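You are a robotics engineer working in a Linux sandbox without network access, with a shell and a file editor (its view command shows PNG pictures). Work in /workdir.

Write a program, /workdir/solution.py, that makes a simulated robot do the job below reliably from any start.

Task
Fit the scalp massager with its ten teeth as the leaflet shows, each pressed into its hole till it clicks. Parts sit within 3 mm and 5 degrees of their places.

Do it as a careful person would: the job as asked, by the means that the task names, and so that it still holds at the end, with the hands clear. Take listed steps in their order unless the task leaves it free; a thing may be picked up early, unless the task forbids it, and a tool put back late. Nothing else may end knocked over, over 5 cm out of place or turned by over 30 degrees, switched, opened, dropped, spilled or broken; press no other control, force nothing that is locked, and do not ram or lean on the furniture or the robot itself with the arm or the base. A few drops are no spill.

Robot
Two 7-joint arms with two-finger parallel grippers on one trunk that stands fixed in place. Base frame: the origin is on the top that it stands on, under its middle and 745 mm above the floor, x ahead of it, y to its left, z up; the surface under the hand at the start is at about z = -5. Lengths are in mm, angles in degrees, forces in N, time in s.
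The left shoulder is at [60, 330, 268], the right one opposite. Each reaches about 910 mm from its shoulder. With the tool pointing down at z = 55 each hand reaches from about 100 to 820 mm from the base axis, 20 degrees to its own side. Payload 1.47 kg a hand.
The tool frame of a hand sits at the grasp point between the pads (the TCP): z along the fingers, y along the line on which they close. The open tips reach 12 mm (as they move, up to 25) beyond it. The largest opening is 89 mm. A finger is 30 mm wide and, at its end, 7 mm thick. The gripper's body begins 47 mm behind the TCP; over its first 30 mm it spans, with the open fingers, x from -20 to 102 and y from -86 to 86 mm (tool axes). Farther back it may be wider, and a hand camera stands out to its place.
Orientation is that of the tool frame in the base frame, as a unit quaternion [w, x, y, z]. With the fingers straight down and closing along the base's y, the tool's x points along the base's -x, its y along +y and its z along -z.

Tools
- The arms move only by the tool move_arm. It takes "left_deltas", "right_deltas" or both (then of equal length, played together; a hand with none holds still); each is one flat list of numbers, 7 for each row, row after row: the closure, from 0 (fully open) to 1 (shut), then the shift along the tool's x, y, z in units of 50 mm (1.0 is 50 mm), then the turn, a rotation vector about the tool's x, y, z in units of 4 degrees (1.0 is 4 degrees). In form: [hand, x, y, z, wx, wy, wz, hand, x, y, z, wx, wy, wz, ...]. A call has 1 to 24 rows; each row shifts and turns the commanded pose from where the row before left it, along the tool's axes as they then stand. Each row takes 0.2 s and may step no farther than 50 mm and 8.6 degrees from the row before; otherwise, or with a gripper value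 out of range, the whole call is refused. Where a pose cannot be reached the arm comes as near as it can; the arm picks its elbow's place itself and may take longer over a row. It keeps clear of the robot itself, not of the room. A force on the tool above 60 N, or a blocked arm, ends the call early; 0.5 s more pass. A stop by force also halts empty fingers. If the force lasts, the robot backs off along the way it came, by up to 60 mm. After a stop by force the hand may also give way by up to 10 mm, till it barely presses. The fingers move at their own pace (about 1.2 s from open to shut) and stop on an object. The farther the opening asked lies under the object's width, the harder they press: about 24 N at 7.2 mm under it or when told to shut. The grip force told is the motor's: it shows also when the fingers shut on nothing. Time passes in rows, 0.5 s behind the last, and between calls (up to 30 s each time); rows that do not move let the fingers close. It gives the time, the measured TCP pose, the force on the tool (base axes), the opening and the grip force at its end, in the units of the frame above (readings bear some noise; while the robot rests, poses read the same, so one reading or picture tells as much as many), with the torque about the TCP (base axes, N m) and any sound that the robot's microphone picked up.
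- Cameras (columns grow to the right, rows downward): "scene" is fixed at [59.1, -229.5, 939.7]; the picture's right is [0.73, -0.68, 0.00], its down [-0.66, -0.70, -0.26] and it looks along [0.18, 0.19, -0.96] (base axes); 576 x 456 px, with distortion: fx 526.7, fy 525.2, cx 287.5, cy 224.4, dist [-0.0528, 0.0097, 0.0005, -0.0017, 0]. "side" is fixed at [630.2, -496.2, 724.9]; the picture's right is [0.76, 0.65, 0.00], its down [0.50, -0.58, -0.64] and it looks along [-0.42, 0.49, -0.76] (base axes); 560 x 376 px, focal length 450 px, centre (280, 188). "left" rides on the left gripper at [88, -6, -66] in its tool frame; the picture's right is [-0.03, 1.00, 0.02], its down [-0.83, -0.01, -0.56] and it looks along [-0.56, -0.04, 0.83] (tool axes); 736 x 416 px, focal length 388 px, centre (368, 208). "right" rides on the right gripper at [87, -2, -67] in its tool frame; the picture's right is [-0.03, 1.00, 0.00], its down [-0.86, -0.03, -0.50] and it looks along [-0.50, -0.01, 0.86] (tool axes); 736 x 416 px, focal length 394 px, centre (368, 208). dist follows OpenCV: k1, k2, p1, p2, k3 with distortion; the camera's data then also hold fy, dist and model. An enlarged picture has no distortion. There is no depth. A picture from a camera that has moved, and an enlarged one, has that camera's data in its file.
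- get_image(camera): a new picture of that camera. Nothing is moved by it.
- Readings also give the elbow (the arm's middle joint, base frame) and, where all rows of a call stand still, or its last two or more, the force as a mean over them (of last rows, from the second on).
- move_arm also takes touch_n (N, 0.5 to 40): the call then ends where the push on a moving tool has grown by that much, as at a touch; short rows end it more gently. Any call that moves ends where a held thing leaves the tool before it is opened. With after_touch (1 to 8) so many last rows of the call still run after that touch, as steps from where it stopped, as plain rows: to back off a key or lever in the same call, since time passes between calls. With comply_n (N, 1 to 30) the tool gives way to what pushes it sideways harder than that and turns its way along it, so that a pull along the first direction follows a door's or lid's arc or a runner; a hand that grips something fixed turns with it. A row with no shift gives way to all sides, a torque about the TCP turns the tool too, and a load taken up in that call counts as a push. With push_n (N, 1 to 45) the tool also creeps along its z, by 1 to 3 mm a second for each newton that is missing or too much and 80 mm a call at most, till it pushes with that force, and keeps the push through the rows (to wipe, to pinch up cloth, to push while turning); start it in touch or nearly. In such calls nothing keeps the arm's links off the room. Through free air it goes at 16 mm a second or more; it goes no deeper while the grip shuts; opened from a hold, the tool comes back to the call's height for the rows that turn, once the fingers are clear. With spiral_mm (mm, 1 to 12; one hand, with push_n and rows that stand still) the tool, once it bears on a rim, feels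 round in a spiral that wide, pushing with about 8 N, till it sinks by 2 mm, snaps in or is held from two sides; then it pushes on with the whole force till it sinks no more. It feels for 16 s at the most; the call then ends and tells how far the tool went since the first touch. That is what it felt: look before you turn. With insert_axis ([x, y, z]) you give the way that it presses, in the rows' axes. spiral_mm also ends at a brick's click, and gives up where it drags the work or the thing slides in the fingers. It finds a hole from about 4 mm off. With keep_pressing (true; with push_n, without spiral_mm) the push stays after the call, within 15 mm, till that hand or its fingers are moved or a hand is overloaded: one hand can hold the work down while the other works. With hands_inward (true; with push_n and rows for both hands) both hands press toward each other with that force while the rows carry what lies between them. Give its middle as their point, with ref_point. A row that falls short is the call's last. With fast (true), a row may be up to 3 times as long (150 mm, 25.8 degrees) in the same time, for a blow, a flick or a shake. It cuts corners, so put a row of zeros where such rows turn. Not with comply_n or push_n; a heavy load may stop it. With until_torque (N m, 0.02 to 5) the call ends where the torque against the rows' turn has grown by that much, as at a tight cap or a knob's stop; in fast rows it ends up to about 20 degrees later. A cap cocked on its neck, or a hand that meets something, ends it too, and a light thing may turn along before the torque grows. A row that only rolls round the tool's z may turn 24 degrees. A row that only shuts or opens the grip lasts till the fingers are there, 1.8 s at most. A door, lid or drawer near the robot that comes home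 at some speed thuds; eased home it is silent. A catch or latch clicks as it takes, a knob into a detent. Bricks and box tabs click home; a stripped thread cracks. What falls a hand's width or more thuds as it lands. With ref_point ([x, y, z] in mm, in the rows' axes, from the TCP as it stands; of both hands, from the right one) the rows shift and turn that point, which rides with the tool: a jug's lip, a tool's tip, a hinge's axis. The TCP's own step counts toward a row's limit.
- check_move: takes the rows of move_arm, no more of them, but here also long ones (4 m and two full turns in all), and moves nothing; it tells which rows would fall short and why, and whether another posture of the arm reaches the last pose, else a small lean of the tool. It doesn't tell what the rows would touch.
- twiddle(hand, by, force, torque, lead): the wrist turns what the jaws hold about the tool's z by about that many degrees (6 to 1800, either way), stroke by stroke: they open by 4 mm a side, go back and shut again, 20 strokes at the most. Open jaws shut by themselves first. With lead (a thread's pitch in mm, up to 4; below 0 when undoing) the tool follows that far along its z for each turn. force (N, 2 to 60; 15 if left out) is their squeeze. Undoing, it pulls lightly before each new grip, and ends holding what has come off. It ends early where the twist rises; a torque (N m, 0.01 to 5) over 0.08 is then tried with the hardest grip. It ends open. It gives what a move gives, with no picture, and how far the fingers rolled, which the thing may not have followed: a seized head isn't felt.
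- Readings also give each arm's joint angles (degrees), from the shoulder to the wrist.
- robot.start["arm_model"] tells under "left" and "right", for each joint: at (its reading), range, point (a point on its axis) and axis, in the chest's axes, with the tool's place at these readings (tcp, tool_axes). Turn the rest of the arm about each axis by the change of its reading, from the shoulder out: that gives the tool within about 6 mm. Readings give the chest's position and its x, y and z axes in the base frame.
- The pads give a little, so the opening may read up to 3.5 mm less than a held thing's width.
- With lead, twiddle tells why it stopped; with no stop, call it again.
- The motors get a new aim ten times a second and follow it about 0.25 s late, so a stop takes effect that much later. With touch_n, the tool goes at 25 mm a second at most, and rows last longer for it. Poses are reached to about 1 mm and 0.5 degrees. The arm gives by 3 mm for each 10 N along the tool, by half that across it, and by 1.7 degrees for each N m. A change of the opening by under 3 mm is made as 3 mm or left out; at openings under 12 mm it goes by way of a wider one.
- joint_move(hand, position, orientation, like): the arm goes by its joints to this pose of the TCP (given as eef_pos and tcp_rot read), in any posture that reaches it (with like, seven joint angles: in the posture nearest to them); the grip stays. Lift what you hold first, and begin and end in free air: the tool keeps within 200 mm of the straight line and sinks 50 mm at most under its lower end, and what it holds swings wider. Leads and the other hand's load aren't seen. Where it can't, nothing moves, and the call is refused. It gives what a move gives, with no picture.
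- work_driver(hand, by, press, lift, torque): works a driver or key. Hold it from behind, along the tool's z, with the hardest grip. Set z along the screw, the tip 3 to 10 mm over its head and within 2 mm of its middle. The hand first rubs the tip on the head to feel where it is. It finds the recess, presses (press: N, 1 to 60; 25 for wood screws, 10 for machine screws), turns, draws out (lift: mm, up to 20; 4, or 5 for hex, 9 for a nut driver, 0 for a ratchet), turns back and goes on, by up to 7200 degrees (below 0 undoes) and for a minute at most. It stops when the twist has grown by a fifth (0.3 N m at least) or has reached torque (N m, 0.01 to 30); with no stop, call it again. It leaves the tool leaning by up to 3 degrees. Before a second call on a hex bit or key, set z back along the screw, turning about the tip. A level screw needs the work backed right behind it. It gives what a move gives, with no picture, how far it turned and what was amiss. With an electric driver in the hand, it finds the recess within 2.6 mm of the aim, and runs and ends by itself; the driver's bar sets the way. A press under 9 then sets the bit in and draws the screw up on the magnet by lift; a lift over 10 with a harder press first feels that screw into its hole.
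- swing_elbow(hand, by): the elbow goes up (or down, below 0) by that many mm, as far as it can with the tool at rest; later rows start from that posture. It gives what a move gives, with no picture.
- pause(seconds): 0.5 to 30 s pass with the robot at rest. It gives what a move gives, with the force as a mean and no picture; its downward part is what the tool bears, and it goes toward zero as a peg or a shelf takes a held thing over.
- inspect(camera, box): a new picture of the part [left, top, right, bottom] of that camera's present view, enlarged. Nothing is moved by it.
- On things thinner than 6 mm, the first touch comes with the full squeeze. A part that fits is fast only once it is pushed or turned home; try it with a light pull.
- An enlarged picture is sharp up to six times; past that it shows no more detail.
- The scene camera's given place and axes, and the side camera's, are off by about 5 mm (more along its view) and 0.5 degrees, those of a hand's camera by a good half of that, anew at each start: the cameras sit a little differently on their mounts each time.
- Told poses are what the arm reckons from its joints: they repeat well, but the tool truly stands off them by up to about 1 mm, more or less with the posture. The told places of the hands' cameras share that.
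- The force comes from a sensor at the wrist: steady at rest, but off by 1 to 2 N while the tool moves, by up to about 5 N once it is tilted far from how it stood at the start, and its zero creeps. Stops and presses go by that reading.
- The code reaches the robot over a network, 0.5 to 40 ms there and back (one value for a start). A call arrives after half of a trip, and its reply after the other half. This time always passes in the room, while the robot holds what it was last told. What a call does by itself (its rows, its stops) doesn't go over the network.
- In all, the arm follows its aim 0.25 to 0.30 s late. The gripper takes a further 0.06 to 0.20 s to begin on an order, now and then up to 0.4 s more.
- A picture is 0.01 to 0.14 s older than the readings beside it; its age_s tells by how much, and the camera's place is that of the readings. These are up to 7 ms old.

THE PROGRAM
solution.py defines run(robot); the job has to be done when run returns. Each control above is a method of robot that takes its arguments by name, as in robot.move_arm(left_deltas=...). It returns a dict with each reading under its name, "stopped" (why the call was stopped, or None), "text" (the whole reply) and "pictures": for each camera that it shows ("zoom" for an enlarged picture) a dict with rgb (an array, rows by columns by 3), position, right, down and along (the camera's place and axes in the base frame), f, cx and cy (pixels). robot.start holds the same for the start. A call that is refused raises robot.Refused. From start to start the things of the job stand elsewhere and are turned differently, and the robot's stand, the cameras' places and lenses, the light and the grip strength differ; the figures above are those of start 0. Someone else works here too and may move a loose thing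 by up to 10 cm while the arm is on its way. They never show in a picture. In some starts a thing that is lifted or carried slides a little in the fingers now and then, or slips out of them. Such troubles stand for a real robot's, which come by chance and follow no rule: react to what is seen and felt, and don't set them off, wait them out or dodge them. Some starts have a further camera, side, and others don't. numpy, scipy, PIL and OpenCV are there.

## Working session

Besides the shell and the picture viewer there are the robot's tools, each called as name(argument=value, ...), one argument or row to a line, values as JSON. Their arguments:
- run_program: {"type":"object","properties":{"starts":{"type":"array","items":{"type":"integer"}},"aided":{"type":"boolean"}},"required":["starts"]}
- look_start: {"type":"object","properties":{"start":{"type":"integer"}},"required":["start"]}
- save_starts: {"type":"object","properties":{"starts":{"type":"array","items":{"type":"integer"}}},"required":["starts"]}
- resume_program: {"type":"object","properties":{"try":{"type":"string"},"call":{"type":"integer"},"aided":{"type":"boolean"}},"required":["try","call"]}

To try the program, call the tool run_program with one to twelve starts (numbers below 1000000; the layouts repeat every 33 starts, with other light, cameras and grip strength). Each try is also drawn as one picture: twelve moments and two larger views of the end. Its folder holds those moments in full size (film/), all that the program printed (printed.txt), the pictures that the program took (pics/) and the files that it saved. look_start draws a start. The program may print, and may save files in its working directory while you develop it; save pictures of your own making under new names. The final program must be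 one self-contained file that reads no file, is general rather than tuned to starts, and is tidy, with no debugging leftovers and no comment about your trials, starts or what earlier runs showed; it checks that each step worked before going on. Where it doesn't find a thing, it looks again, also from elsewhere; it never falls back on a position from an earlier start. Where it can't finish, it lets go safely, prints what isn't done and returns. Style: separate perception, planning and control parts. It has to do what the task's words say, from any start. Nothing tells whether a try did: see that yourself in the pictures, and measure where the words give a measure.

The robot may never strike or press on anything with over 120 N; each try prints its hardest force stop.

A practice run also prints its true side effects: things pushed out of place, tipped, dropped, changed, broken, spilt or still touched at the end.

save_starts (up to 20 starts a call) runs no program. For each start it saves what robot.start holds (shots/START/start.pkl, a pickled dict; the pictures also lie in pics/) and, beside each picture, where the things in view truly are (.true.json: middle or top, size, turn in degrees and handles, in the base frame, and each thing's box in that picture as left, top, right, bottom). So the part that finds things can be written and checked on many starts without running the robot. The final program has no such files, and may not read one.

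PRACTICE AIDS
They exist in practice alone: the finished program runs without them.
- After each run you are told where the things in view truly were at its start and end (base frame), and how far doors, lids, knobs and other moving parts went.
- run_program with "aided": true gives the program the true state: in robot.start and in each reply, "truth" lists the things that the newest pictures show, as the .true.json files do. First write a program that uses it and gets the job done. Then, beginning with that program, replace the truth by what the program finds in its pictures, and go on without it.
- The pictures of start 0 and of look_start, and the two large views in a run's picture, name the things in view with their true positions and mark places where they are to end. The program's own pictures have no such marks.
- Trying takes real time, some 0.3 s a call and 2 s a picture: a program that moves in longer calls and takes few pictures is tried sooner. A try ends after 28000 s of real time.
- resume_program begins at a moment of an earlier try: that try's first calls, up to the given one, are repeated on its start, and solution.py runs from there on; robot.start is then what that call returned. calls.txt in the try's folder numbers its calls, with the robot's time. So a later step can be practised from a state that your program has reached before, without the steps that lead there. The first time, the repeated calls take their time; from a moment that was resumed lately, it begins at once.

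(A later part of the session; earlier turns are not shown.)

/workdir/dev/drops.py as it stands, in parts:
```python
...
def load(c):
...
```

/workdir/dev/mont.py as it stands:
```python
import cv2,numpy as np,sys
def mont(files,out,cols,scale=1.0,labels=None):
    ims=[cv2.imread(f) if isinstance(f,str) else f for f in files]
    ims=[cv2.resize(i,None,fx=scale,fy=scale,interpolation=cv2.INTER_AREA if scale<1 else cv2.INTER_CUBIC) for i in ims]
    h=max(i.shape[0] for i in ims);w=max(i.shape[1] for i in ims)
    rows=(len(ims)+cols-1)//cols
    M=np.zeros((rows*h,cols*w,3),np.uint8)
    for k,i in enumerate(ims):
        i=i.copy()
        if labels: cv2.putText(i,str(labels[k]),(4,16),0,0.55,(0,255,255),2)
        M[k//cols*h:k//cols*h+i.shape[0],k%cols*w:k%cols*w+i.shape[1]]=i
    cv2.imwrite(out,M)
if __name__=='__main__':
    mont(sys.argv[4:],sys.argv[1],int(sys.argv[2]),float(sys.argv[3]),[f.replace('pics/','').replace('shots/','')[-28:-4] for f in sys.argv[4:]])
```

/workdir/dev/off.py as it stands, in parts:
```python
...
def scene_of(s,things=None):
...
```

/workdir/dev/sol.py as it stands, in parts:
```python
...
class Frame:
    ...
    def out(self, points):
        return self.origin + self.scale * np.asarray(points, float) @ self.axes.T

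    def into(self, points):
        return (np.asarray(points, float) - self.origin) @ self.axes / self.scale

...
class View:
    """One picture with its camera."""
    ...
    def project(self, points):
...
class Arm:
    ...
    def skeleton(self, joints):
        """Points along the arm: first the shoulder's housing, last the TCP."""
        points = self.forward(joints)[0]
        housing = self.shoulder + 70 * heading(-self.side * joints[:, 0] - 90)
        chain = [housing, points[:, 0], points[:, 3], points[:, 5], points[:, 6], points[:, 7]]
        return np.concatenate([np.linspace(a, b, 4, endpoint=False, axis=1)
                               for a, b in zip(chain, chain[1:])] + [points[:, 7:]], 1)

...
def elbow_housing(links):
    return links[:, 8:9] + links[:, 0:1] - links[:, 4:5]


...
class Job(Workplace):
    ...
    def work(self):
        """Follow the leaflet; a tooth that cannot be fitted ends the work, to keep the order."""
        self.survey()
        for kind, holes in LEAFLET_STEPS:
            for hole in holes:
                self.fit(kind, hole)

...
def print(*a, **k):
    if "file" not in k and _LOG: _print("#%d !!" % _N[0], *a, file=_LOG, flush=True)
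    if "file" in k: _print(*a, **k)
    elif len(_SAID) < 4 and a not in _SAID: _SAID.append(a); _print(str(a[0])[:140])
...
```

run_program(
  starts=[68,70,73,74,79,80,81,82,84,88,93,94],
  aided=false,
)

```text
start 68: the program ran to its end; ended at 668 s after 479 calls; force stops 0; side effects: none; picture: runs/030_start68/film.png
truly, at the start (base frame, mm): long wooden tooth middle [93.0, -30.0, 30.0], turned 29.0 degrees; medium wooden tooth middle [91.0, -77.0, 26.0], turned -95.0 degrees; short wooden tooth middle [367.0, 326.0, -3.0], turned 47.0 degrees; medium wooden tooth middle [133.0, -57.0, 26.0], turned -175.0 degrees; long wooden tooth middle [348.0, 301.0, 30.0], turned -6.0 degrees; long wooden tooth middle [173.0, -84.0, 30.0], turned 63.0 degrees; medium wooden tooth middle [388.0, 274.0, 26.0], turned -65.0 degrees; short wooden tooth middle [412.0, 211.0, -3.0], turned 47.0 degrees; medium wooden tooth middle [131.0, -104.0, 26.0], turned 157.0 degrees; long wooden tooth middle [345.0, 255.0, 30.0], turned 107.0 degrees; leaflet middle [426.0, -22.0, 125.0], turned -119.0 degrees; wooden massager back middle [252.0, 105.0, 5.0], turned -115.0 degrees; green rubber mat middle [251.0, 104.0, -5.0], turned -115.0 degrees; orange rice basket middle [464.0, 655.0, 14.0], turned -121.0 degrees; muslin middle [542.0, 470.0, 14.0], its own corners [[573.0, 379.0, -7.0], [620.0, 485.0, -6.0], [533.0, 542.0, -7.0], [440.0, 390.0, -7.0]], 21% lying open; tooth rack middle [337.0, 285.0, 2.0], turned -125.0 degrees
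truly, at the end (base frame, mm): long wooden tooth middle [246.0, 122.0, 31.0], turned -71.0 degrees; medium wooden tooth middle [254.0, 139.0, 27.0], turned 166.0 degrees; short wooden tooth middle [263.0, 156.0, 23.0], turned -176.0 degrees; medium wooden tooth middle [273.0, 120.0, 27.0], turned 84.0 degrees; long wooden tooth middle [265.0, 102.0, 31.0], turned -120.0 degrees; long wooden tooth middle [279.0, 191.0, 31.0], turned 69.0 degrees; medium wooden tooth middle [289.0, 154.0, 27.0], turned -1.0 degrees; short wooden tooth middle [281.0, 137.0, 23.0], turned -114.0 degrees; medium wooden tooth middle [271.0, 173.0, 27.0], turned 176.0 degrees; long wooden tooth middle [297.0, 171.0, 31.0], turned -171.0 degrees; wooden massager back middle [252.0, 105.0, 5.0], turned -115.0 degrees; green rubber mat middle [251.0, 104.0, -5.0], turned -115.0 degrees; leaflet middle [426.0, -22.0, 125.0], turned -119.0 degrees; tooth rack middle [337.0, 285.0, 2.0], turned -125.0 degrees; tooth rack middle [122.0, -74.0, 2.0], turned -124.0 degrees
All ten teeth have clicked home.

start 70: the program ran to its end; ended at 912 s after 604 calls; force stops 0; side effects: none; picture: runs/030_start70/film.png
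truly, at the start (base frame, mm): long wooden tooth middle [232.0, 310.0, 29.0], turned 83.0 degrees; medium wooden tooth middle [261.0, -87.0, 25.0], turned 15.0 degrees; short wooden tooth middle [211.0, 378.0, -3.0], turned -12.0 degrees; medium wooden tooth middle [270.0, -42.0, 25.0], turned 85.0 degrees; long wooden tooth middle [206.0, 348.0, 29.0], turned 84.0 degrees; long wooden tooth middle [253.0, 351.0, 29.0], turned -95.0 degrees; medium wooden tooth middle [181.0, -74.0, 25.0], turned -7.0 degrees; short wooden tooth middle [278.0, 348.0, -3.0], turned 84.0 degrees; medium wooden tooth middle [217.0, -103.0, 25.0], turned -135.0 degrees; long wooden tooth middle [226.0, -58.0, 29.0], turned 9.0 degrees; small steel beaker middle [95.0, 737.0, 19.0], turned -57.0 degrees; muslin middle [218.0, 619.0, 13.0], its own corners [[299.0, 569.0, -7.0], [269.0, 680.0, -6.0], [165.0, 669.0, -7.0], [190.0, 493.0, -7.0]], 21% lying open; leaflet middle [492.0, 99.0, 118.0], turned -75.0 degrees; orange rice basket middle [0.0, 718.0, 12.0], turned -141.0 degrees; teal soaking cup middle [101.0, 884.0, 16.0], turned -97.0 degrees; tooth rack middle [232.0, -77.0, 2.0], turned -70.0 degrees
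truly, at the end (base frame, mm): long wooden tooth middle [197.0, 216.0, 30.0], turned 10.0 degrees; medium wooden tooth middle [223.0, 150.0, 26.0], turned -89.0 degrees; short wooden tooth middle [198.0, 178.0, 22.0], turned 55.0 degrees; medium wooden tooth middle [222.0, 188.0, 26.0], turned 131.0 degrees; long wooden tooth middle [198.0, 141.0, 30.0], turned -7.0 degrees; long wooden tooth middle [223.0, 132.0, 30.0], turned 174.0 degrees; medium wooden tooth middle [197.0, 197.0, 26.0], turned -126.0 degrees; short wooden tooth middle [222.0, 169.0, 22.0], turned 170.0 degrees; medium wooden tooth middle [198.0, 159.0, 26.0], turned 75.0 degrees; long wooden tooth middle [222.0, 207.0, 30.0], turned -138.0 degrees; wooden massager back middle [211.0, 128.0, 4.0], turned -89.0 degrees; green rubber mat middle [210.0, 128.0, -6.0], turned -86.0 degrees; small steel beaker middle [95.0, 737.0, 19.0], turned -57.0 degrees; orange rice basket middle [0.0, 718.0, 12.0], turned -141.0 degrees; teal soaking cup middle [101.0, 884.0, 16.0], turned -97.0 degrees; tooth rack middle [208.0, 327.0, 2.0], turned -87.0 degrees
At hole 3 of the near row: the tooth slipped out of the fingers.
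At hole 1 of the far row: the tooth slipped out of the fingers.
All ten teeth have clicked home.

start 73: the program ran to its end; ended at 685 s after 427 calls; force stops 0; side effects: none; picture: runs/030_start73/film.png
truly, at the start (base frame, mm): long wooden tooth middle [211.0, 372.0, 31.0], turned -35.0 degrees; medium wooden tooth middle [264.0, 302.0, 27.0], turned 156.0 degrees; short wooden tooth middle [228.0, -80.0, 23.0], turned -156.0 degrees; medium wooden tooth middle [248.0, -126.0, 27.0], turned 176.0 degrees; long wooden tooth middle [257.0, 352.0, 31.0], turned 168.0 degrees; long wooden tooth middle [178.0, -73.0, 31.0], turned -158.0 degrees; medium wooden tooth middle [304.0, 331.0, 27.0], turned 11.0 degrees; short wooden tooth middle [325.0, 286.0, -3.0], turned 52.0 degrees; medium wooden tooth middle [279.0, -88.0, 27.0], turned -75.0 degrees; long wooden tooth middle [197.0, -119.0, 31.0], turned 60.0 degrees; leaflet middle [506.0, 93.0, 119.0], turned -91.0 degrees; muslin middle [312.0, 607.0, 13.0], its own corners [[384.0, 544.0, -8.0], [373.0, 658.0, -7.0], [269.0, 665.0, -8.0], [263.0, 487.0, -8.0]], 21% lying open; wooden massager back middle [235.0, 112.0, 4.0], turned -101.0 degrees; green rubber mat middle [235.0, 111.0, -6.0], turned -101.0 degrees; tooth rack middle [249.0, 332.0, 2.0], turned -114.0 degrees; tooth rack middle [225.0, -101.0, 2.0], turned -98.0 degrees
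truly, at the end (base frame, mm): long wooden tooth middle [225.0, 127.0, 32.0], turned -150.0 degrees; medium wooden tooth middle [229.0, 147.0, 28.0], turned 69.0 degrees; short wooden tooth middle [233.0, 167.0, 24.0], turned 165.0 degrees; medium wooden tooth middle [253.0, 133.0, 28.0], turned 45.0 degrees; long wooden tooth middle [240.0, 207.0, 32.0], turned 67.0 degrees; long wooden tooth middle [264.0, 192.0, 32.0], turned 42.0 degrees; medium wooden tooth middle [236.0, 187.0, 28.0], turned -90.0 degrees; short wooden tooth middle [257.0, 152.0, 24.0], turned -10.0 degrees; medium wooden tooth middle [260.0, 172.0, 28.0], turned -11.0 degrees; long wooden tooth middle [250.0, 113.0, 32.0], turned -100.0 degrees; wooden massager back middle [236.0, 111.0, 4.0], turned -100.0 degrees; green rubber mat middle [235.0, 111.0, -6.0], turned -101.0 degrees; tooth rack middle [248.0, 333.0, 2.0], turned -114.0 degrees; tooth rack middle [225.0, -101.0, 2.0], turned -98.0 degrees; leaflet middle [506.0, 93.0, 119.0], turned -91.0 degrees; muslin middle [312.0, 607.0, 13.0], its own corners [[384.0, 544.0, -8.0], [373.0, 658.0, -7.0], [269.0, 665.0, -8.0], [263.0, 487.0, -8.0]], 21% lying open
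All ten teeth have clicked home.

start 74: the program ran to its end; ended at 594 s after 427 calls; force stops 0; side effects: none; picture: runs/030_start74/film.png
truly, at the start (base frame, mm): long wooden tooth middle [285.0, 260.0, 31.0], turned 56.0 degrees; medium wooden tooth middle [371.0, 252.0, 27.0], turned 146.0 degrees; short wooden tooth middle [97.0, -101.0, 23.0], turned 48.0 degrees; medium wooden tooth middle [97.0, -51.0, 27.0], turned 89.0 degrees; long wooden tooth middle [327.0, 231.0, 31.0], turned -104.0 degrees; long wooden tooth middle [330.0, 281.0, 31.0], turned -145.0 degrees; medium wooden tooth middle [141.0, -127.0, 27.0], turned 114.0 degrees; short wooden tooth middle [433.0, 260.0, -3.0], turned -34.0 degrees; medium wooden tooth middle [368.0, 203.0, 27.0], turned -75.0 degrees; long wooden tooth middle [53.0, -75.0, 31.0], turned 52.0 degrees; leaflet middle [473.0, 55.0, 121.0], turned -125.0 degrees; muslin middle [543.0, 461.0, 13.0], its own corners [[571.0, 369.0, -8.0], [621.0, 473.0, -7.0], [535.0, 533.0, -8.0], [439.0, 384.0, -8.0]], 21% lying open; tooth rack middle [339.0, 249.0, 2.0], turned 56.0 degrees; wooden massager back middle [216.0, 95.0, 4.0], turned -127.0 degrees; green rubber mat middle [215.0, 94.0, -6.0], turned -127.0 degrees; tooth rack middle [108.0, -82.0, 2.0], turned 59.0 degrees
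truly, at the end (base frame, mm): long wooden tooth middle [265.0, 177.0, 32.0], turned 109.0 degrees; medium wooden tooth middle [242.0, 105.0, 28.0], turned 18.0 degrees; short wooden tooth middle [240.0, 145.0, 24.0], turned -6.0 degrees; medium wooden tooth middle [227.0, 129.0, 28.0], turned -24.0 degrees; long wooden tooth middle [279.0, 153.0, 32.0], turned -23.0 degrees; long wooden tooth middle [229.0, 89.0, 32.0], turned 101.0 degrees; medium wooden tooth middle [252.0, 161.0, 28.0], turned 94.0 degrees; short wooden tooth middle [254.0, 121.0, 24.0], turned 22.0 degrees; medium wooden tooth middle [267.0, 137.0, 28.0], turned 52.0 degrees; long wooden tooth middle [215.0, 114.0, 32.0], turned -54.0 degrees; wooden massager back middle [217.0, 95.0, 4.0], turned -128.0 degrees; green rubber mat middle [215.0, 94.0, -6.0], turned -127.0 degrees; tooth rack middle [339.0, 249.0, 2.0], turned 56.0 degrees; leaflet middle [473.0, 55.0, 121.0], turned -125.0 degrees; tooth rack middle [108.0, -82.0, 2.0], turned 59.0 degrees; muslin middle [543.0, 461.0, 13.0], its own corners [[571.0, 369.0, -8.0], [621.0, 473.0, -7.0], [535.0, 533.0, -8.0], [439.0, 384.0, -8.0]], 21% lying open
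solution.py:1384: RuntimeWarning: invalid value encountered in arccos
  cost = ((np.degrees(np.arccos(back[:, 2])) - slant) / 14) ** 2 + 3 * (reach - 1) - row
All ten teeth have clicked home.

start 79: the program ran to its end; ended at 718 s after 471 calls; force stops 0; side effects: none; picture: runs/030_start79/film.png
truly, at the start (base frame, mm): long wooden tooth middle [249.0, -103.0, 34.0], turned 53.0 degrees; medium wooden tooth middle [163.0, -72.0, 30.0], turned -117.0 degrees; short wooden tooth middle [235.0, 296.0, 2.0], turned -8.0 degrees; medium wooden tooth middle [277.0, 373.0, 30.0], turned -35.0 degrees; long wooden tooth middle [323.0, 366.0, 34.0], turned 66.0 degrees; long wooden tooth middle [215.0, -132.0, 34.0], turned -48.0 degrees; medium wooden tooth middle [293.0, 332.0, 30.0], turned 82.0 degrees; short wooden tooth middle [347.0, 317.0, 2.0], turned 84.0 degrees; medium wooden tooth middle [206.0, -88.0, 30.0], turned -115.0 degrees; long wooden tooth middle [171.0, -116.0, 34.0], turned 120.0 degrees; leaflet middle [467.0, 185.0, 130.0], turned -99.0 degrees; wooden massager back middle [269.0, 123.0, 9.0], turned -98.0 degrees; green rubber mat middle [269.0, 122.0, 0.0], turned -98.0 degrees; muslin middle [379.0, 606.0, 19.0], its own corners [[443.0, 536.0, -2.0], [444.0, 651.0, -1.0], [341.0, 669.0, -2.0], [317.0, 492.0, -2.0]], 21% lying open; tooth rack middle [274.0, 354.0, 7.0], turned -100.0 degrees; tooth rack middle [200.0, -106.0, 7.0], turned -110.0 degrees
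truly, at the end (base frame, mm): long wooden tooth middle [297.0, 197.0, 35.0], turned 65.0 degrees; medium wooden tooth middle [289.0, 143.0, 31.0], turned 69.0 degrees; short wooden tooth middle [292.0, 161.0, 27.0], turned -173.0 degrees; medium wooden tooth middle [267.0, 155.0, 31.0], turned -135.0 degrees; long wooden tooth middle [274.0, 209.0, 35.0], turned -80.0 degrees; long wooden tooth middle [287.0, 125.0, 35.0], turned 156.0 degrees; medium wooden tooth middle [294.0, 179.0, 31.0], turned 130.0 degrees; short wooden tooth middle [269.0, 173.0, 27.0], turned -37.0 degrees; medium wooden tooth middle [272.0, 191.0, 31.0], turned 98.0 degrees; long wooden tooth middle [264.0, 137.0, 35.0], turned -173.0 degrees; wooden massager back middle [274.0, 123.0, 9.0], turned -98.0 degrees; green rubber mat middle [269.0, 122.0, 0.0], turned -98.0 degrees; leaflet middle [467.0, 185.0, 130.0], turned -99.0 degrees; tooth rack middle [274.0, 354.0, 7.0], turned -100.0 degrees; tooth rack middle [200.0, -105.0, 7.0], turned -110.0 degrees
At hole 3 of the near row: the fingers did not get the loose tooth.
All ten teeth have clicked home.

start 80: the program ran to its end; ended at 706 s after 489 calls; force stops 0; side effects: none; picture: runs/030_start80/film.png
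truly, at the start (base frame, mm): long wooden tooth middle [292.0, -143.0, 36.0], turned 76.0 degrees; medium wooden tooth middle [305.0, 321.0, 32.0], turned -112.0 degrees; short wooden tooth middle [380.0, 214.0, 3.0], turned -104.0 degrees; medium wooden tooth middle [398.0, 297.0, 32.0], turned -73.0 degrees; long wooden tooth middle [274.0, -100.0, 36.0], turned -54.0 degrees; long wooden tooth middle [365.0, 264.0, 36.0], turned 57.0 degrees; medium wooden tooth middle [321.0, -107.0, 32.0], turned 176.0 degrees; short wooden tooth middle [405.0, 327.0, 4.0], turned -2.0 degrees; medium wooden tooth middle [319.0, 276.0, 32.0], turned -80.0 degrees; long wooden tooth middle [352.0, 309.0, 36.0], turned -54.0 degrees; leaflet middle [553.0, 63.0, 124.0], turned -91.0 degrees; tooth rack middle [271.0, -119.0, 8.0], turned -99.0 degrees; tooth rack middle [347.0, 290.0, 8.0], turned -104.0 degrees; wooden massager back middle [329.0, 90.0, 11.0], turned -103.0 degrees; green rubber mat middle [329.0, 89.0, 1.0], turned -103.0 degrees
truly, at the end (base frame, mm): long wooden tooth middle [324.0, 107.0, 37.0], turned -89.0 degrees; medium wooden tooth middle [329.0, 125.0, 33.0], turned 146.0 degrees; short wooden tooth middle [356.0, 128.0, 29.0], turned -30.0 degrees; medium wooden tooth middle [360.0, 147.0, 33.0], turned -13.0 degrees; long wooden tooth middle [346.0, 92.0, 37.0], turned 126.0 degrees; long wooden tooth middle [365.0, 165.0, 37.0], turned 162.0 degrees; medium wooden tooth middle [351.0, 110.0, 33.0], turned 41.0 degrees; short wooden tooth middle [334.0, 144.0, 29.0], turned 62.0 degrees; medium wooden tooth middle [339.0, 162.0, 33.0], turned -19.0 degrees; long wooden tooth middle [343.0, 181.0, 37.0], turned -121.0 degrees; wooden massager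 back middle [333.0, 91.0, 11.0], turned -104.0 degrees; green rubber mat middle [329.0, 89.0, 1.0], turned -103.0 degrees; leaflet middle [553.0, 63.0, 124.0], turned -91.0 degrees; tooth rack middle [347.0, 290.0, 8.0], turned -104.0 degrees; tooth rack middle [271.0, -119.0, 8.0], turned -99.0 degrees
At hole 3 of the near row: the left arm was stopped on its way (stopped in row 14 (left hand): the held thing left the tool; the commanded p
At hole 3 of the near row: the tooth slipped out of the fingers.
At hole 3 of the near row: the loose tooth is not where it was.
At hole 1 of the near row: the left arm was stopped on its way (stopped in row 9 (left hand): the held thing left the tool; the commanded po

start 81: the program ran to its end; ended at 960 s after 581 calls; force stops 0; side effects: none; picture: runs/030_start81/film.png
truly, at the start (base frame, mm): long wooden tooth middle [261.0, 402.0, 37.0], turned -136.0 degrees; medium wooden tooth middle [241.0, -40.0, 33.0], turned 148.0 degrees; short wooden tooth middle [303.0, 365.0, 4.0], turned 46.0 degrees; medium wooden tooth middle [220.0, 2.0, 33.0], turned 112.0 degrees; long wooden tooth middle [225.0, 431.0, 37.0], turned -170.0 degrees; long wooden tooth middle [289.0, -43.0, 37.0], turned 95.0 degrees; medium wooden tooth middle [270.0, 448.0, 33.0], turned 17.0 degrees; short wooden tooth middle [185.0, 454.0, 4.0], turned 160.0 degrees; medium wooden tooth middle [268.0, -1.0, 33.0], turned 56.0 degrees; long wooden tooth middle [316.0, -5.0, 37.0], turned 154.0 degrees; leaflet middle [534.0, 218.0, 133.0], turned -88.0 degrees; tooth rack middle [266.0, -22.0, 9.0], turned -94.0 degrees; orange rice basket middle [44.0, 798.0, 21.0], turned -76.0 degrees; wooden massager back middle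 [253.0, 211.0, 12.0], turned -87.0 degrees; green rubber mat middle [253.0, 209.0, 2.0], turned -87.0 degrees; small steel beaker middle [187.0, 821.0, 26.0], turned -143.0 degrees
truly, at the end (base frame, mm): long wooden tooth middle [262.0, 403.0, 37.0], turned -136.0 degrees; medium wooden tooth middle [241.0, -40.0, 33.0], turned 148.0 degrees; short wooden tooth middle [263.0, 253.0, 31.0], turned -161.0 degrees; medium wooden tooth middle [220.0, 2.0, 33.0], turned 112.0 degrees; long wooden tooth middle [225.0, 432.0, 37.0], turned -170.0 degrees; long wooden tooth middle [289.0, -43.0, 37.0], turned 95.0 degrees; medium wooden tooth middle [270.0, 449.0, 33.0], turned 17.0 degrees; short wooden tooth middle [180.0, 415.0, 29.0], turned -116.0 degrees; medium wooden tooth middle [268.0, -1.0, 33.0], turned 56.0 degrees; long wooden tooth middle [316.0, -5.0, 37.0], turned 154.0 degrees; wooden massager back middle [253.0, 211.0, 12.0], turned -87.0 degrees; green rubber mat middle [253.0, 209.0, 2.0], turned -87.0 degrees; tooth rack middle [232.0, 413.0, 9.0], turned -69.0 degrees; leaflet middle [534.0, 218.0, 133.0], turned -88.0 degrees; tooth rack middle [266.0, -22.0, 9.0], turned -94.0 degrees
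Giving up: hole 3 of the near row could not be fitted.
Not done: short tooth in hole 3 of the near row; medium tooth in hole 2 of the far row; medium tooth in hole 4 of the far row; medium tooth

start 82: the program ran to its end; ended at 1110 s after 750 calls; force stops 0; side effects: none; picture: runs/030_start82/film.png
truly, at the start (base frame, mm): long wooden tooth middle [276.0, 14.0, 25.0], turned 73.0 degrees; medium wooden tooth middle [192.0, 384.0, 22.0], turned 88.0 degrees; short wooden tooth middle [166.0, 337.0, -5.0], turned -160.0 degrees; medium wooden tooth middle [320.0, 5.0, 22.0], turned 70.0 degrees; long wooden tooth middle [211.0, 423.0, 25.0], turned -47.0 degrees; long wooden tooth middle [291.0, -27.0, 25.0], turned -26.0 degrees; medium wooden tooth middle [256.0, 426.0, 22.0], turned 173.0 degrees; short wooden tooth middle [232.0, 22.0, 18.0], turned 125.0 degrees; medium wooden tooth middle [236.0, 387.0, 22.0], turned 153.0 degrees; long wooden tooth middle [247.0, -19.0, 25.0], turned 39.0 degrees; leaflet middle [460.0, 249.0, 115.0], turned -72.0 degrees; tooth rack middle [273.0, -5.0, -1.0], turned -101.0 degrees; orange rice basket middle [15.0, 783.0, 11.0], turned -118.0 degrees; small steel beaker middle [100.0, 815.0, 18.0], turned -48.0 degrees; muslin middle [197.0, 682.0, 11.0], its own corners [[282.0, 637.0, -9.0], [243.0, 746.0, -8.0], [140.0, 728.0, -9.0], [178.0, 553.0, -9.0]], 21% lying open; green rubber mat middle [246.0, 200.0, -8.0], turned -94.0 degrees
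truly, at the end (base frame, mm): long wooden tooth middle [276.0, 14.0, 25.0], turned 73.0 degrees; medium wooden tooth middle [191.0, 412.0, 22.0], turned 85.0 degrees; short wooden tooth middle [259.0, 238.0, 19.0], turned -110.0 degrees; medium wooden tooth middle [260.0, 256.0, 23.0], turned 126.0 degrees; long wooden tooth middle [212.0, 450.0, 25.0], turned -49.0 degrees; long wooden tooth middle [291.0, -27.0, 25.0], turned -26.0 degrees; medium wooden tooth middle [167.0, 448.0, 22.0], turned -149.0 degrees; short wooden tooth middle [236.0, 248.0, 19.0], turned 135.0 degrees; medium wooden tooth middle [236.0, 413.0, 22.0], turned 150.0 degrees; long wooden tooth middle [247.0, -19.0, 25.0], turned 39.0 degrees; wooden massager back middle [245.0, 200.0, 2.0], turned -93.0 degrees; green rubber mat middle [246.0, 200.0, -8.0], turned -94.0 degrees; leaflet middle [460.0, 249.0, 115.0], turned -72.0 degrees; tooth rack middle [213.0, 431.0, -1.0], turned -89.0 degrees; tooth rack middle [273.0, -5.0, -1.0], turned -101.0 degrees
Giving up: hole 4 of the far row could not be fitted.
Not done: medium tooth in hole 4 of the far row; medium tooth in hole 2 of the near row; medium tooth in hole 4 of the near row; long tooth

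start 84: the program ran to its end; ended at 199 s after 76 calls; force stops 0; side effects: tooth is still touched; picture: runs/030_start84/film.png
truly, at the start (base frame, mm): long wooden tooth middle [178.0, -106.0, 30.0], turned -24.0 degrees; medium wooden tooth middle [199.0, 374.0, 26.0], turned 67.0 degrees; short wooden tooth middle [244.0, 428.0, -4.0], turned -104.0 degrees; medium wooden tooth middle [270.0, 322.0, 26.0], turned 80.0 degrees; long wooden tooth middle [164.0, -58.0, 30.0], turned -38.0 degrees; long wooden tooth middle [300.0, 362.0, 30.0], turned 147.0 degrees; medium wooden tooth middle [214.0, -71.0, 26.0], turned 131.0 degrees; short wooden tooth middle [192.0, 303.0, -4.0], turned 173.0 degrees; medium wooden tooth middle [219.0, 329.0, 26.0], turned -176.0 degrees; long wooden tooth middle [249.0, 368.0, 30.0], turned 149.0 degrees; leaflet middle [458.0, 13.0, 131.0], turned -83.0 degrees; orange rice basket middle [184.0, 778.0, 11.0], turned -65.0 degrees; yellow coarse sieve middle [82.0, 872.0, 3.0], turned -118.0 degrees; wooden massager back middle [212.0, 146.0, 3.0], turned -101.0 degrees; green rubber mat middle [212.0, 145.0, -7.0], turned -101.0 degrees; small steel beaker middle [293.0, 774.0, 18.0], turned -106.0 degrees
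truly, at the end (base frame, mm): long wooden tooth middle [178.0, -106.0, 30.0], turned -24.0 degrees; medium wooden tooth middle [199.0, 374.0, 26.0], turned 67.0 degrees; short wooden tooth middle [255.0, 438.0, 179.0], turned 172.0 degrees; medium wooden tooth middle [270.0, 322.0, 26.0], turned 80.0 degrees; long wooden tooth middle [164.0, -58.0, 30.0], turned -38.0 degrees; long wooden tooth middle [300.0, 362.0, 30.0], turned 147.0 degrees; medium wooden tooth middle [214.0, -71.0, 26.0], turned 131.0 degrees; short wooden tooth middle [192.0, 303.0, -4.0], turned 173.0 degrees; medium wooden tooth middle [219.0, 329.0, 26.0], turned -176.0 degrees; long wooden tooth middle [249.0, 368.0, 30.0], turned 149.0 degrees; tooth rack middle [247.0, 347.0, 1.0], turned -97.0 degrees; muslin middle [340.0, 620.0, 12.0], its own corners [[407.0, 551.0, -9.0], [405.0, 666.0, -8.0], [301.0, 681.0, -9.0], [282.0, 504.0, -9.0]], 21% lying open; leaflet middle [458.0, 13.0, 131.0], turned -83.0 degrees; wooden massager back middle [212.0, 146.0, 3.0], turned -101.0 degrees; green rubber mat middle [212.0, 145.0, -7.0], turned -101.0 degrees; tooth rack middle [159.0, -79.0, 1.0], turned -105.0 degrees
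At hole 3 of the far row: the fingers did not get the loose tooth.
At hole 3 of the far row: there is no place to lay the tooth down.
Giving up: hole 3 of the far row could not be fitted.
Trying again: there is no place to lay the tooth down.

start 88: the program ran to its end; ended at 1348 s after 1157 calls; force stops 0; side effects: none; picture: runs/030_start88/film.png
truly, at the start (base frame, mm): long wooden tooth middle [298.0, 9.0, 38.0], turned -52.0 degrees; medium wooden tooth middle [323.0, -32.0, 34.0], turned 122.0 degrees; short wooden tooth middle [282.0, 345.0, 5.0], turned 84.0 degrees; medium wooden tooth middle [308.0, 427.0, 34.0], turned -129.0 degrees; long wooden tooth middle [210.0, 413.0, 38.0], turned 102.0 degrees; long wooden tooth middle [347.0, 9.0, 38.0], turned -2.0 degrees; medium wooden tooth middle [289.0, 383.0, 34.0], turned -59.0 degrees; short wooden tooth middle [311.0, 324.0, 5.0], turned -80.0 degrees; medium wooden tooth middle [259.0, 420.0, 34.0], turned 53.0 degrees; long wooden tooth middle [240.0, 376.0, 38.0], turned -150.0 degrees; yellow coarse sieve middle [1.0, 804.0, 11.0], turned -85.0 degrees; orange rice basket middle [81.0, 858.0, 20.0], turned -37.0 degrees; leaflet middle [552.0, 203.0, 128.0], turned -83.0 degrees; tooth rack middle [298.0, -12.0, 9.0], turned -90.0 degrees; small steel beaker middle [287.0, 841.0, 27.0], turned -56.0 degrees; muslin middle [321.0, 672.0, 21.0], its own corners [[399.0, 616.0, 0.0], [376.0, 729.0, 1.0], [272.0, 725.0, 0.0], [285.0, 548.0, 0.0]], 21% lying open
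truly, at the end (base frame, mm): long wooden tooth middle [298.0, 9.0, 38.0], turned -52.0 degrees; medium wooden tooth middle [323.0, -32.0, 34.0], turned 122.0 degrees; short wooden tooth middle [293.0, 226.0, 31.0], turned -165.0 degrees; medium wooden tooth middle [306.0, 469.0, 34.0], turned 158.0 degrees; long wooden tooth middle [211.0, 449.0, 38.0], turned 105.0 degrees; long wooden tooth middle [347.0, 9.0, 38.0], turned -2.0 degrees; medium wooden tooth middle [291.0, 424.0, 34.0], turned -55.0 degrees; short wooden tooth middle [267.0, 236.0, 31.0], turned -105.0 degrees; medium wooden tooth middle [259.0, 460.0, 34.0], turned 57.0 degrees; long wooden tooth middle [243.0, 414.0, 38.0], turned -146.0 degrees; wooden massager back middle [280.0, 183.0, 12.0], turned -90.0 degrees; green rubber mat middle [280.0, 182.0, 2.0], turned -90.0 degrees; tooth rack middle [262.0, 439.0, 9.0], turned -78.0 degrees; yellow coarse sieve middle [1.0, 804.0, 11.0], turned -85.0 degrees; leaflet middle [552.0, 203.0, 128.0], turned -83.0 degrees; tooth rack middle [298.0, -12.0, 9.0], turned -90.0 degrees
Giving up: hole 2 of the far row could not be fitted.
Not done: medium tooth in hole 2 of the far row; medium tooth in hole 4 of the far row; medium tooth in hole 2 of the near row; medium tooth

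start 93: the program ran to its end; ended at 1970 s after 919 calls; force stops 0; side effects: tooth is still touched; picture: runs/030_start93/film.png
truly, at the start (base frame, mm): long wooden tooth middle [210.0, -8.0, 37.0], turned -93.0 degrees; medium wooden tooth middle [246.0, 439.0, 33.0], turned -145.0 degrees; short wooden tooth middle [258.0, 392.0, 4.0], turned -8.0 degrees; medium wooden tooth middle [150.0, 419.0, 33.0], turned -124.0 degrees; long wooden tooth middle [198.0, 429.0, 37.0], turned -62.0 degrees; long wooden tooth middle [166.0, 464.0, 37.0], turned -77.0 degrees; medium wooden tooth middle [224.0, 37.0, 33.0], turned 34.0 degrees; short wooden tooth middle [89.0, 454.0, 4.0], turned -97.0 degrees; medium wooden tooth middle [258.0, 3.0, 33.0], turned 127.0 degrees; long wooden tooth middle [214.0, 474.0, 37.0], turned 101.0 degrees; leaflet middle [487.0, 181.0, 131.0], turned -89.0 degrees; tooth rack middle [253.0, 23.0, 9.0], turned 104.0 degrees; orange rice basket middle [4.0, 811.0, 19.0], turned -125.0 degrees; muslin middle [191.0, 723.0, 20.0], its own corners [[275.0, 678.0, 0.0], [237.0, 787.0, 0.0], [135.0, 769.0, 0.0], [171.0, 595.0, 0.0]], 21% lying open; small steel beaker middle [46.0, 883.0, 26.0], turned -53.0 degrees; yellow coarse sieve middle [-103.0, 805.0, 10.0], turned -73.0 degrees
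truly, at the end (base frame, mm): long wooden tooth middle [254.0, 237.0, 116.0], turned 107.0 degrees; medium wooden tooth middle [222.0, 302.0, 34.0], turned 70.0 degrees; short wooden tooth middle [250.0, 275.0, 30.0], turned -54.0 degrees; medium wooden tooth middle [226.0, 263.0, 34.0], turned 178.0 degrees; long wooden tooth middle [194.0, 428.0, 37.0], turned -64.0 degrees; long wooden tooth middle [163.0, 463.0, 37.0], turned -78.0 degrees; medium wooden tooth middle [252.0, 256.0, 34.0], turned -170.0 degrees; short wooden tooth middle [224.0, 282.0, 30.0], turned -113.0 degrees; medium wooden tooth middle [249.0, 294.0, 34.0], turned -68.0 degrees; long wooden tooth middle [247.0, 314.0, 38.0], turned 116.0 degrees; wooden massager back middle [242.0, 232.0, 11.0], turned -85.0 degrees; green rubber mat middle [242.0, 230.0, 1.0], turned -85.0 degrees; leaflet middle [487.0, 181.0, 131.0], turned -89.0 degrees; tooth rack middle [253.0, 23.0, 9.0], turned 103.0 degrees; tooth rack middle [190.0, 447.0, 9.0], turned 100.0 degrees
At hole 2 of the far row: the left arm fell short of its goal.
At hole 2 of the near row: the tooth slipped out of the fingers.
CRASH SystemExit('DEV limit')

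start 94: the program ran to its end; ended at 770 s after 502 calls; force stops 0; side effects: none; picture: runs/030_start94/film.png
truly, at the start (base frame, mm): long wooden tooth middle [219.0, 365.0, 30.0], turned -130.0 degrees; medium wooden tooth middle [215.0, -93.0, 26.0], turned -53.0 degrees; short wooden tooth middle [255.0, 288.0, -2.0], turned 0.0 degrees; medium wooden tooth middle [244.0, -56.0, 26.0], turned -27.0 degrees; long wooden tooth middle [148.0, -45.0, 30.0], turned -132.0 degrees; long wooden tooth middle [267.0, 359.0, 30.0], turned 122.0 degrees; medium wooden tooth middle [238.0, 322.0, 26.0], turned 33.0 degrees; short wooden tooth middle [222.0, 408.0, -3.0], turned -72.0 degrees; medium wooden tooth middle [196.0, -51.0, 26.0], turned 144.0 degrees; long wooden tooth middle [167.0, -88.0, 30.0], turned 116.0 degrees; yellow coarse sieve middle [6.0, 780.0, 5.0], turned -80.0 degrees; orange rice basket middle [109.0, 835.0, 12.0], turned -60.0 degrees; leaflet middle [481.0, 218.0, 131.0], turned -94.0 degrees; small steel beaker middle [222.0, 767.0, 20.0], turned -67.0 degrees; teal soaking cup middle [199.0, 917.0, 16.0], turned -145.0 degrees; muslin middle [277.0, 627.0, 14.0], its own corners [[350.0, 565.0, -7.0], [336.0, 680.0, -6.0], [232.0, 684.0, -7.0], [230.0, 506.0, -7.0]], 21% lying open
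truly, at the end (base frame, mm): long wooden tooth middle [195.0, 231.0, 31.0], turned 121.0 degrees; medium wooden tooth middle [190.0, 174.0, 27.0], turned 104.0 degrees; short wooden tooth middle [192.0, 193.0, 23.0], turned 140.0 degrees; medium wooden tooth middle [218.0, 200.0, 27.0], turned 118.0 degrees; long wooden tooth middle [220.0, 219.0, 31.0], turned 104.0 degrees; long wooden tooth middle [212.0, 143.0, 31.0], turned 10.0 degrees; medium wooden tooth middle [194.0, 212.0, 27.0], turned -46.0 degrees; short wooden tooth middle [216.0, 181.0, 23.0], turned -170.0 degrees; medium wooden tooth middle [214.0, 162.0, 27.0], turned 9.0 degrees; long wooden tooth middle [188.0, 155.0, 31.0], turned -159.0 degrees; wooden massager back middle [200.0, 141.0, 5.0], turned -95.0 degrees; green rubber mat middle [196.0, 142.0, -5.0], turned -95.0 degrees; tooth rack middle [215.0, 346.0, 2.0], turned -98.0 degrees; yellow coarse sieve middle [6.0, 780.0, 5.0], turned -80.0 degrees; tooth rack middle [193.0, -71.0, 2.0], turned -97.0 degrees; leaflet middle [481.0, 218.0, 131.0], turned -94.0 degrees
All ten teeth have clicked home.
```

```bash
cd /workdir/runs; for s in 68 70 73 74 79 80 81 82 84 88 93 94; do echo "$s arms: $(grep -c '  arms' 030_start$s/log.txt) check: $(grep -c '  check' 030_start$s/log.txt) park: $(grep -c ' park' 030_start$s/log.txt) back: $(grep -c 'back out' 030_start$s/log.txt) opts: $(grep -c ' option' 030_start$s/log.txt) $(tail -1 030_start$s/log.txt)"; done; grep -v "fingers\|  F \|sight" 030_start84/log.txt | cut -c1-170 | head -70
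```

```text
68 arms: 0 check: 0 park: 21 back: 0 opts: 40 #479 real 870.1 cpu 56.8
70 arms: 0 check: 0 park: 21 back: 0 opts: 51 #604 real 1199.7 cpu 119.0
73 arms: 1 check: 0 park: 22 back: 0 opts: 36 #427 real 862.3 cpu 59.2
74 arms: 0 check: 1 park: 17 back: 0 opts: 39 #427 real 763.4 cpu 50.6
79 arms: 48 check: 0 park: 22 back: 1 opts: 59 #471 real 965.3 cpu 80.0
80 arms: 3 check: 0 park: 15 back: 0 opts: 58 #489 real 985.8 cpu 101.6
81 arms: 1031 check: 0 park: 4 back: 24 opts: 401 #581 real 1507.0 cpu 297.7
82 arms: 613 check: 9 park: 10 back: 24 opts: 278 #750 real 1661.2 cpu 283.7
84 arms: 1044 check: 0 park: 6 back: 1 opts: 581 #76 real 975.6 cpu 510.9
88 arms: 1952 check: 484 park: 5 back: 24 opts: 879 #1157 real 2328.3 cpu 546.8
93 arms: 3129 check: 30 park: 18 back: 24 opts: 1163 #913 real 3001.3 cpu 868.8
94 arms: 55 check: 0 park: 24 back: 0 opts: 55 #502 real 1075.8 cpu 106.4
#0 first 0.951 [220.0 160.0 15.0] 1.9
#0 option Option right 0.297 [281.7 141.1 161.6 315.0 21.2 21.2] None  
#3 massager [212.5 147.3 15.0] -100.5 1.05 [0.653 0.816]
#3 option Option right 0.426 [281.3 120.8 86.2 300.0 26.0 15.0] None  
#6 option Option right 1.1 [260.1 186.5 104.9 330.0 7.5 13.0] None  
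#9 measured [212.0 146.9 11.6] -100.7 1.07 [0.571 0.863 0.654 0.863]
#11 option Option left 0.816 [294.7 387.6 163.7 195.0 0 0] None  
#11 park right 3.5 0.134 [336.5 -0.601 240.0 -10.0]
#14 posture right 15.8 0.752 5.7 [0 -0.1 -0.1] 1
#20 rack [245.3 347.2 10.0] [[0 medium] [1 long] [2 long] [3 medium] [4 medium]] [0.861 0.765] [1.4 1.5 1.5 1.5 1.5]
#20 option Option left 0.733 [200.8 -71.4 163.7 180.0 0 0] None  
#20   arms left
#20   arms left
#20   arms left
#20 option Option left 0.874 [193.7 -119.1 163.7 120.0 0 0] None  
#20   arms left
#20   arms left
#20   arms left
#20 option Option left 0.887 [163.1 -41.4 163.7 240.0 0 0] None  
#20   arms left
#20   arms left
#20   arms left
#20 option Option left 1.2 [111.1 -106.8 163.7 0 0 0] None  
#20 park right 5.5 4.8 [336.5 -0.601 240.0 -70.0]
#23 posture right 7.8 0.484 1.07 [-0.1 0 -0.3] 0.8
#24   arms left
#24   arms left
#24   arms left
#24 option Option left 1.15 [161.4 -137.0 163.7 75.0 0 0] None  
#24   arms left
#24   arms left
#24   arms left
#24 option Option left 1.4 [213.8 -31.7 219.1 210.0 0 0] None  
#24   arms left
#24   arms left
#24   arms left
#24 option Option left 1.4 [234.6 -110.5 219.1 150.0 0 0] None  
#24   arms left
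#24   arms left
#24   arms left
#24 option Option right 2.1 [244.6 -13.3 158.7 30.0 -15.0 26.0] None  
#28 rack [158.1 -78.7 10.6] [[1 long] [2 medium] [4 long]] [0.786 0.969 0.749] [1.3 1.2 0.5 1.3 1.5]
#28 option Option left 0.516 [172.5 -34.0 228.8 105.0 -14.5 -3.9] None  
#28 park right 9.3 5.1 [336.5 -0.601 350.0 -10.0]
#30   arms left
#30   arms left
#30   arms left
#30 option Option left 0.679 [230.1 -5.0 210.5 60.0 -26.0 15.0] None  
#30   arms left
#30   arms left
#30   arms left
#30 option Option left 0.819 [261.1 -77.5 210.5 15.0 -7.8 29.0] None  
#30 park right 12.6 10.6 [275.1 42.4 350.0 0]
#32   arms left
#32   arms left
#32   arms left
#32 option Option left 0.837 [136.7 -36.9 228.8 150.0 -7.5 -13.0] None  
#32 park right 6.6 4.6 [336.5 -0.601 350.0 -10.0]
#34   arms left
#34   arms left
#34   arms left
#34 option Option right 1.3 [207.3 -25.0 216.6 30.0 -15.0 26.0] None  
#37 option Option left 0.569 [270.8 386.6 228.8 90.0 -15.0 0] None  
#40 posture left -27.7 4.7 0.278 [-0.3 -0.2 0] 1.3
#42 candidate short 0.997 [191.6 303.4 -4.4] 172.5
#42 candidate short 0.993 [242.8 429.7 -4.4] 165.0
#42 candidate short 0.538 [255.3 423.4 -4.4] 142.5
#42 candidate short 0.509 [177.8 304.7 -4.4] 157.5
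#42 candidate short 0.488 [205.3 302.2 -4.4] 157.5
#43 confirm [[191.2 304.1 -4.1] 172.5 0.748 161]
```

```bash
cd /workdir/dev; python t35.py '30' | cut -c1-200
```

```text
030_start68 []
030_start70 []
030_start73 []
030_start74 []
030_start79 []
030_start80 []
030_start81 []
030_start82 []
030_start84 []
030_start88 []
030_start93 []
030_start94 []
```

```bash
cd /workdir/dev; cat > t37.py <<'E'
from rl import *
# contact geometry
for d in sorted(glob.glob('/workdir/runs/0[012]*_start*/calls.pkl')):
    c=pickle.load(open(d,'rb')); c=c[0] if isinstance(c,tuple) else c
    st=c[0][2]
    if 'arm_model' not in st: continue
    hits=[(n,l) for n,x in enumerate(c) for l in x[2].get('text','').split('\n') if ('leant' in l or 'struck' in l) and 'right_joint angles' in x[2]]
    if not hits: continue
    s=int(d.split('start')[1].split('/')[0])
    try: sc,P,_=scene_of(s)
    except Exception as e: print(d,e); continue
    print(d.split('/')[3],'shoulder',sc.work.into(P.arms['right'].shoulder)[:2].round(),'yaw',round(sc.work.yaw),hits[0][1][:110])
    for n,l in hits[:1]+hits[-1:]:
        h='right' if 'right' in l else 'left'
        J=np.array([c[n][2][h+'_joint angles']]); L=P.arms[h].skeleton(J)
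        W=lambda p:sc.work.into(p).round().astype(int)
        print('   ',n,h,'house',W(elbow_housing(L)[0,0]),'elbow',W(L[0,8]),'wrist',W(L[0,12]),'tcp',W(L[0,-1]),l[-6:])
E
python t37.py; ls ../shots | tr '\n' ' '
```

```text
011_start2 shoulder [472.  59.] yaw -121 the right upper arm leant on something, up to 62 N
    21 right house [647 131 510] elbow [645  61 510] wrist [302  94 444] tcp [231  10 211] o 62 N
    21 right house [647 131 510] elbow [645  61 510] wrist [302  94 444] tcp [231  10 211] o 62 N
012_start18 shoulder [497. -52.] yaw -102 the right forearm leant on something, up to 12 N
    13 right house [613 -91 550] elbow [ 554 -127  550] wrist [409 186 486] tcp [375 255 239] o 12 N
    41 right house [613 -90 550] elbow [ 554 -127  550] wrist [409 186 486] tcp [375 255 239] o 11 N
012_start2 shoulder [472.  59.] yaw -121 the right forearm leant on something, up to 91 N
    13 right house [635   7 522] elbow [587 -44 522] wrist [346 210 551] tcp [288 248 302] o 91 N
    13 right house [635   7 522] elbow [587 -44 522] wrist [346 210 551] tcp [288 248 302] o 91 N
015_start4 shoulder [ 447. -182.] yaw -86 the right forearm leant on something, up to 75 N
    277 right house [ 623 -114  495] elbow [589 -53 495] wrist [255  52 469] tcp [179  66 222] o 75 N
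    303 right house [ 623 -133  501] elbow [593 -69 501] wrist [255  25 499] tcp [179  50 253] o 45 N
015_start7 shoulder [ 451. -151.] yaw -93 the right forearm leant on something, up to 70 N
    224 right house [ 579 -165  549] elbow [ 527 -212  549] wrist [371 103 549] tcp [342 124 293] o 70 N
    328 right house [ 577 -268  525] elbow [ 510 -290  525] wrist [469  59 543] tcp [459 135 297] o 52 N
016_start13 shoulder [ 481. -134.] yaw -99 the right forearm leant on something, up to 20 N
    164 right house [566 -36 554] elbow [ 558 -106  554] wrist [311 114 436] tcp [251 162 189] o 20 N
    195 right house [577 -80 559] elbow [ 541 -140  559] wrist [353 137 452] tcp [310 197 205] to 6 N
017_start14 shoulder [ 462. -188.] yaw -100 the right forearm leant on something, up to 73 N
    67 right house [606 -43 481] elbow [550   0 481] wrist [347 128 225] tcp [162  93  49] o 73 N
    67 right house [606 -43 481] elbow [550   0 481] wrist [347 128 225] tcp [162  93  49] o 73 N
024_start25 shoulder [365. -15.] yaw -96 the right forearm leant on something, up to 182 N
    154 right house [608  26 456] elbow [594 -42 456] wrist [270  88 417] tcp [125  91 203]  182 N
    157 right house [595  35 470] elbow [583 -33 470] wrist [259  91 419] tcp [113  95 205] o 74 N
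029_start50 shoulder [409. -24.] yaw -103 the right forearm leant on something, up to 57 N
    90 right house [583  -6 519] elbow [561 -72 519] wrist [239  49 450] tcp [171  38 201] o 57 N
    99 right house [579 -52 521] elbow [ 539 -110  521] wrist [254  91 485] tcp [197 105 234] o 17 N
0 1 10 109 11 116 12 126 127 13 14 15 16 17 18 19 2 20 21 22 23 24 25 26 27 28 29 3 30 31 32 33 35 36 37 38 39 4 43 48 49 5 50 51 56 58 6 60 61 62 67 7 76 8 83 9 91 93 94 
```

View /workdir/runs/030_start84/film.png

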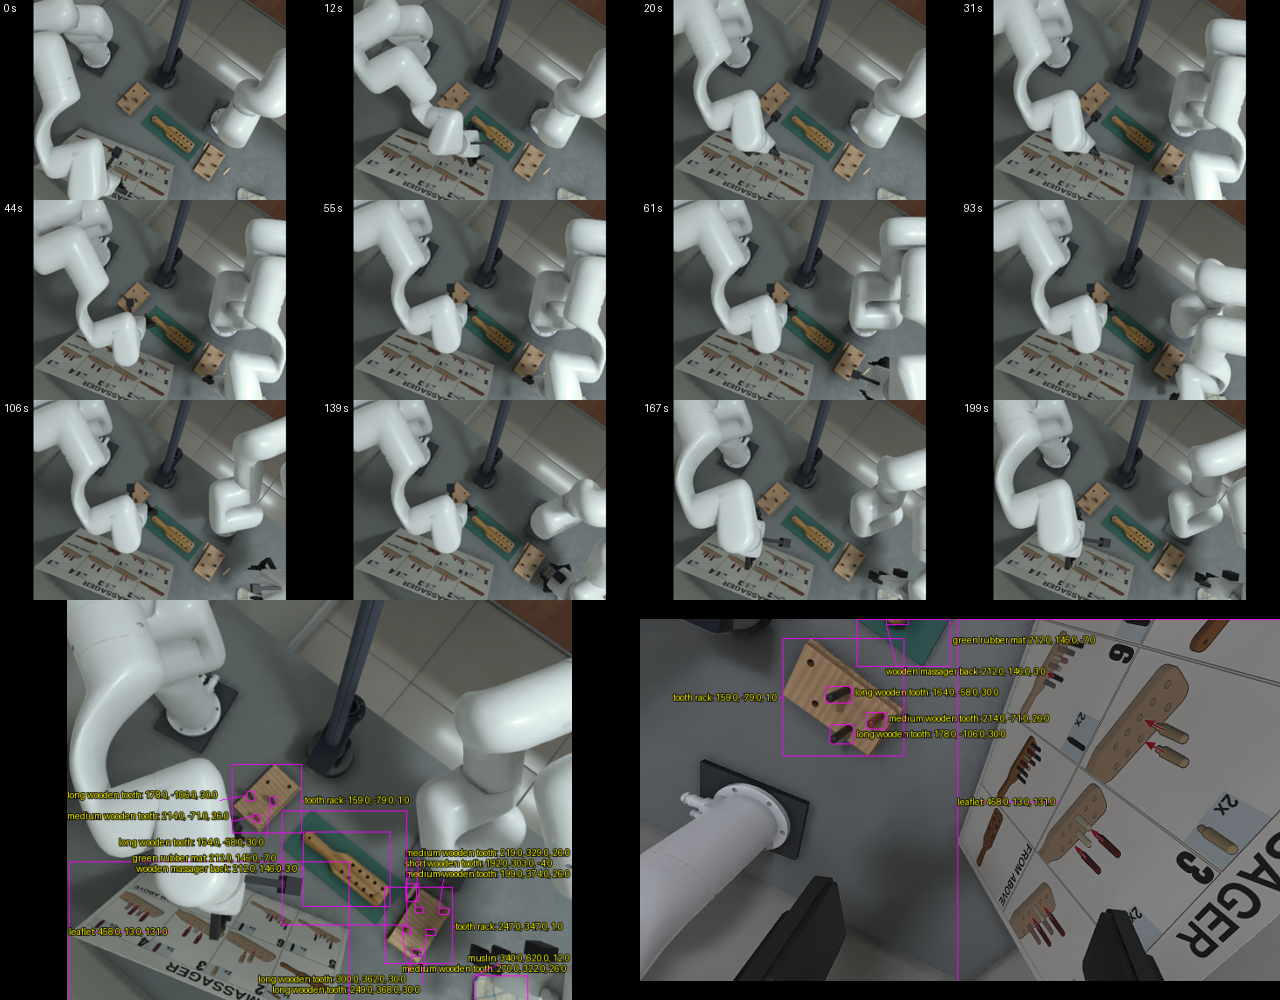

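```bash
cd /workdir/dev; cat mont.py; cat > t38.py <<'E'
from rl import *
ims=[]
for s in map(int,sys.argv[1:]):
    sc,P,st=scene_of(s)
    L=P.arms['right'].skeleton(np.array([st['right_joint angles']]))
    x0=sc.work.into(np.concatenate([elbow_housing(L),L],1))[0,:,0].max()
    sx=sc.work.into(P.arms['right'].shoulder)[0]
    best=None
    for cam,p in st['pictures'].items():
        v=View(p); pts=sc.work.out([(650,y,0) for y in range(-300,301,20)]); q=v.project(pts)
        n=((q>0)&(q<v.size)).all(1).sum()
        if best is None or n>best[0]: best=(n,cam,v)
    n,cam,v=best
    im=np.uint8(255*(v.rgb[...,::-1]/255)**0.7).copy()
    for x in (600,700):
        for q in v.project(sc.work.out([(x,y,0) for y in range(-400,401,50)])):
            cv2.circle(im,(int(q[0]),int(q[1])),2,(0,0,255) if x==600 else (255,0,0),-1)
    im=cv2.resize(im,(480,340)); cv2.putText(im,'%d %s sh%d st%d'%(s,cam,sx,x0),(5,20),0,0.6,(0,255,255),2); ims.append(im)
while len(ims)%3: ims.append(ims[0]*0)
cv2.imwrite('m.png',np.vstack([np.hstack(ims[i:i+3]) for i in range(0,len(ims),3)]))
E
python t38.py 2 4 7 13 14 18 25 50 27 15 16 93
```

```text
import cv2,numpy as np,sys
def mont(files,out,cols,scale=1.0,labels=None):
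    ims=[cv2.imread(f) if isinstance(f,str) else f for f in files]
    ims=[cv2.resize(i,None,fx=scale,fy=scale,interpolation=cv2.INTER_AREA if scale<1 else cv2.INTER_CUBIC) for i in ims]
    h=max(i.shape[0] for i in ims);w=max(i.shape[1] for i in ims)
    rows=(len(ims)+cols-1)//cols
    M=np.zeros((rows*h,cols*w,3),np.uint8)
    for k,i in enumerate(ims):
        i=i.copy()
        if labels: cv2.putText(i,str(labels[k]),(4,16),0,0.55,(0,255,255),2)
        M[k//cols*h:k//cols*h+i.shape[0],k%cols*w:k%cols*w+i.shape[1]]=i
    cv2.imwrite(out,M)
if __name__=='__main__':
    mont(sys.argv[4:],sys.argv[1],int(sys.argv[2]),float(sys.argv[3]),[f.replace('pics/','').replace('shots/','')[-28:-4] for f in sys.argv[4:]])
```

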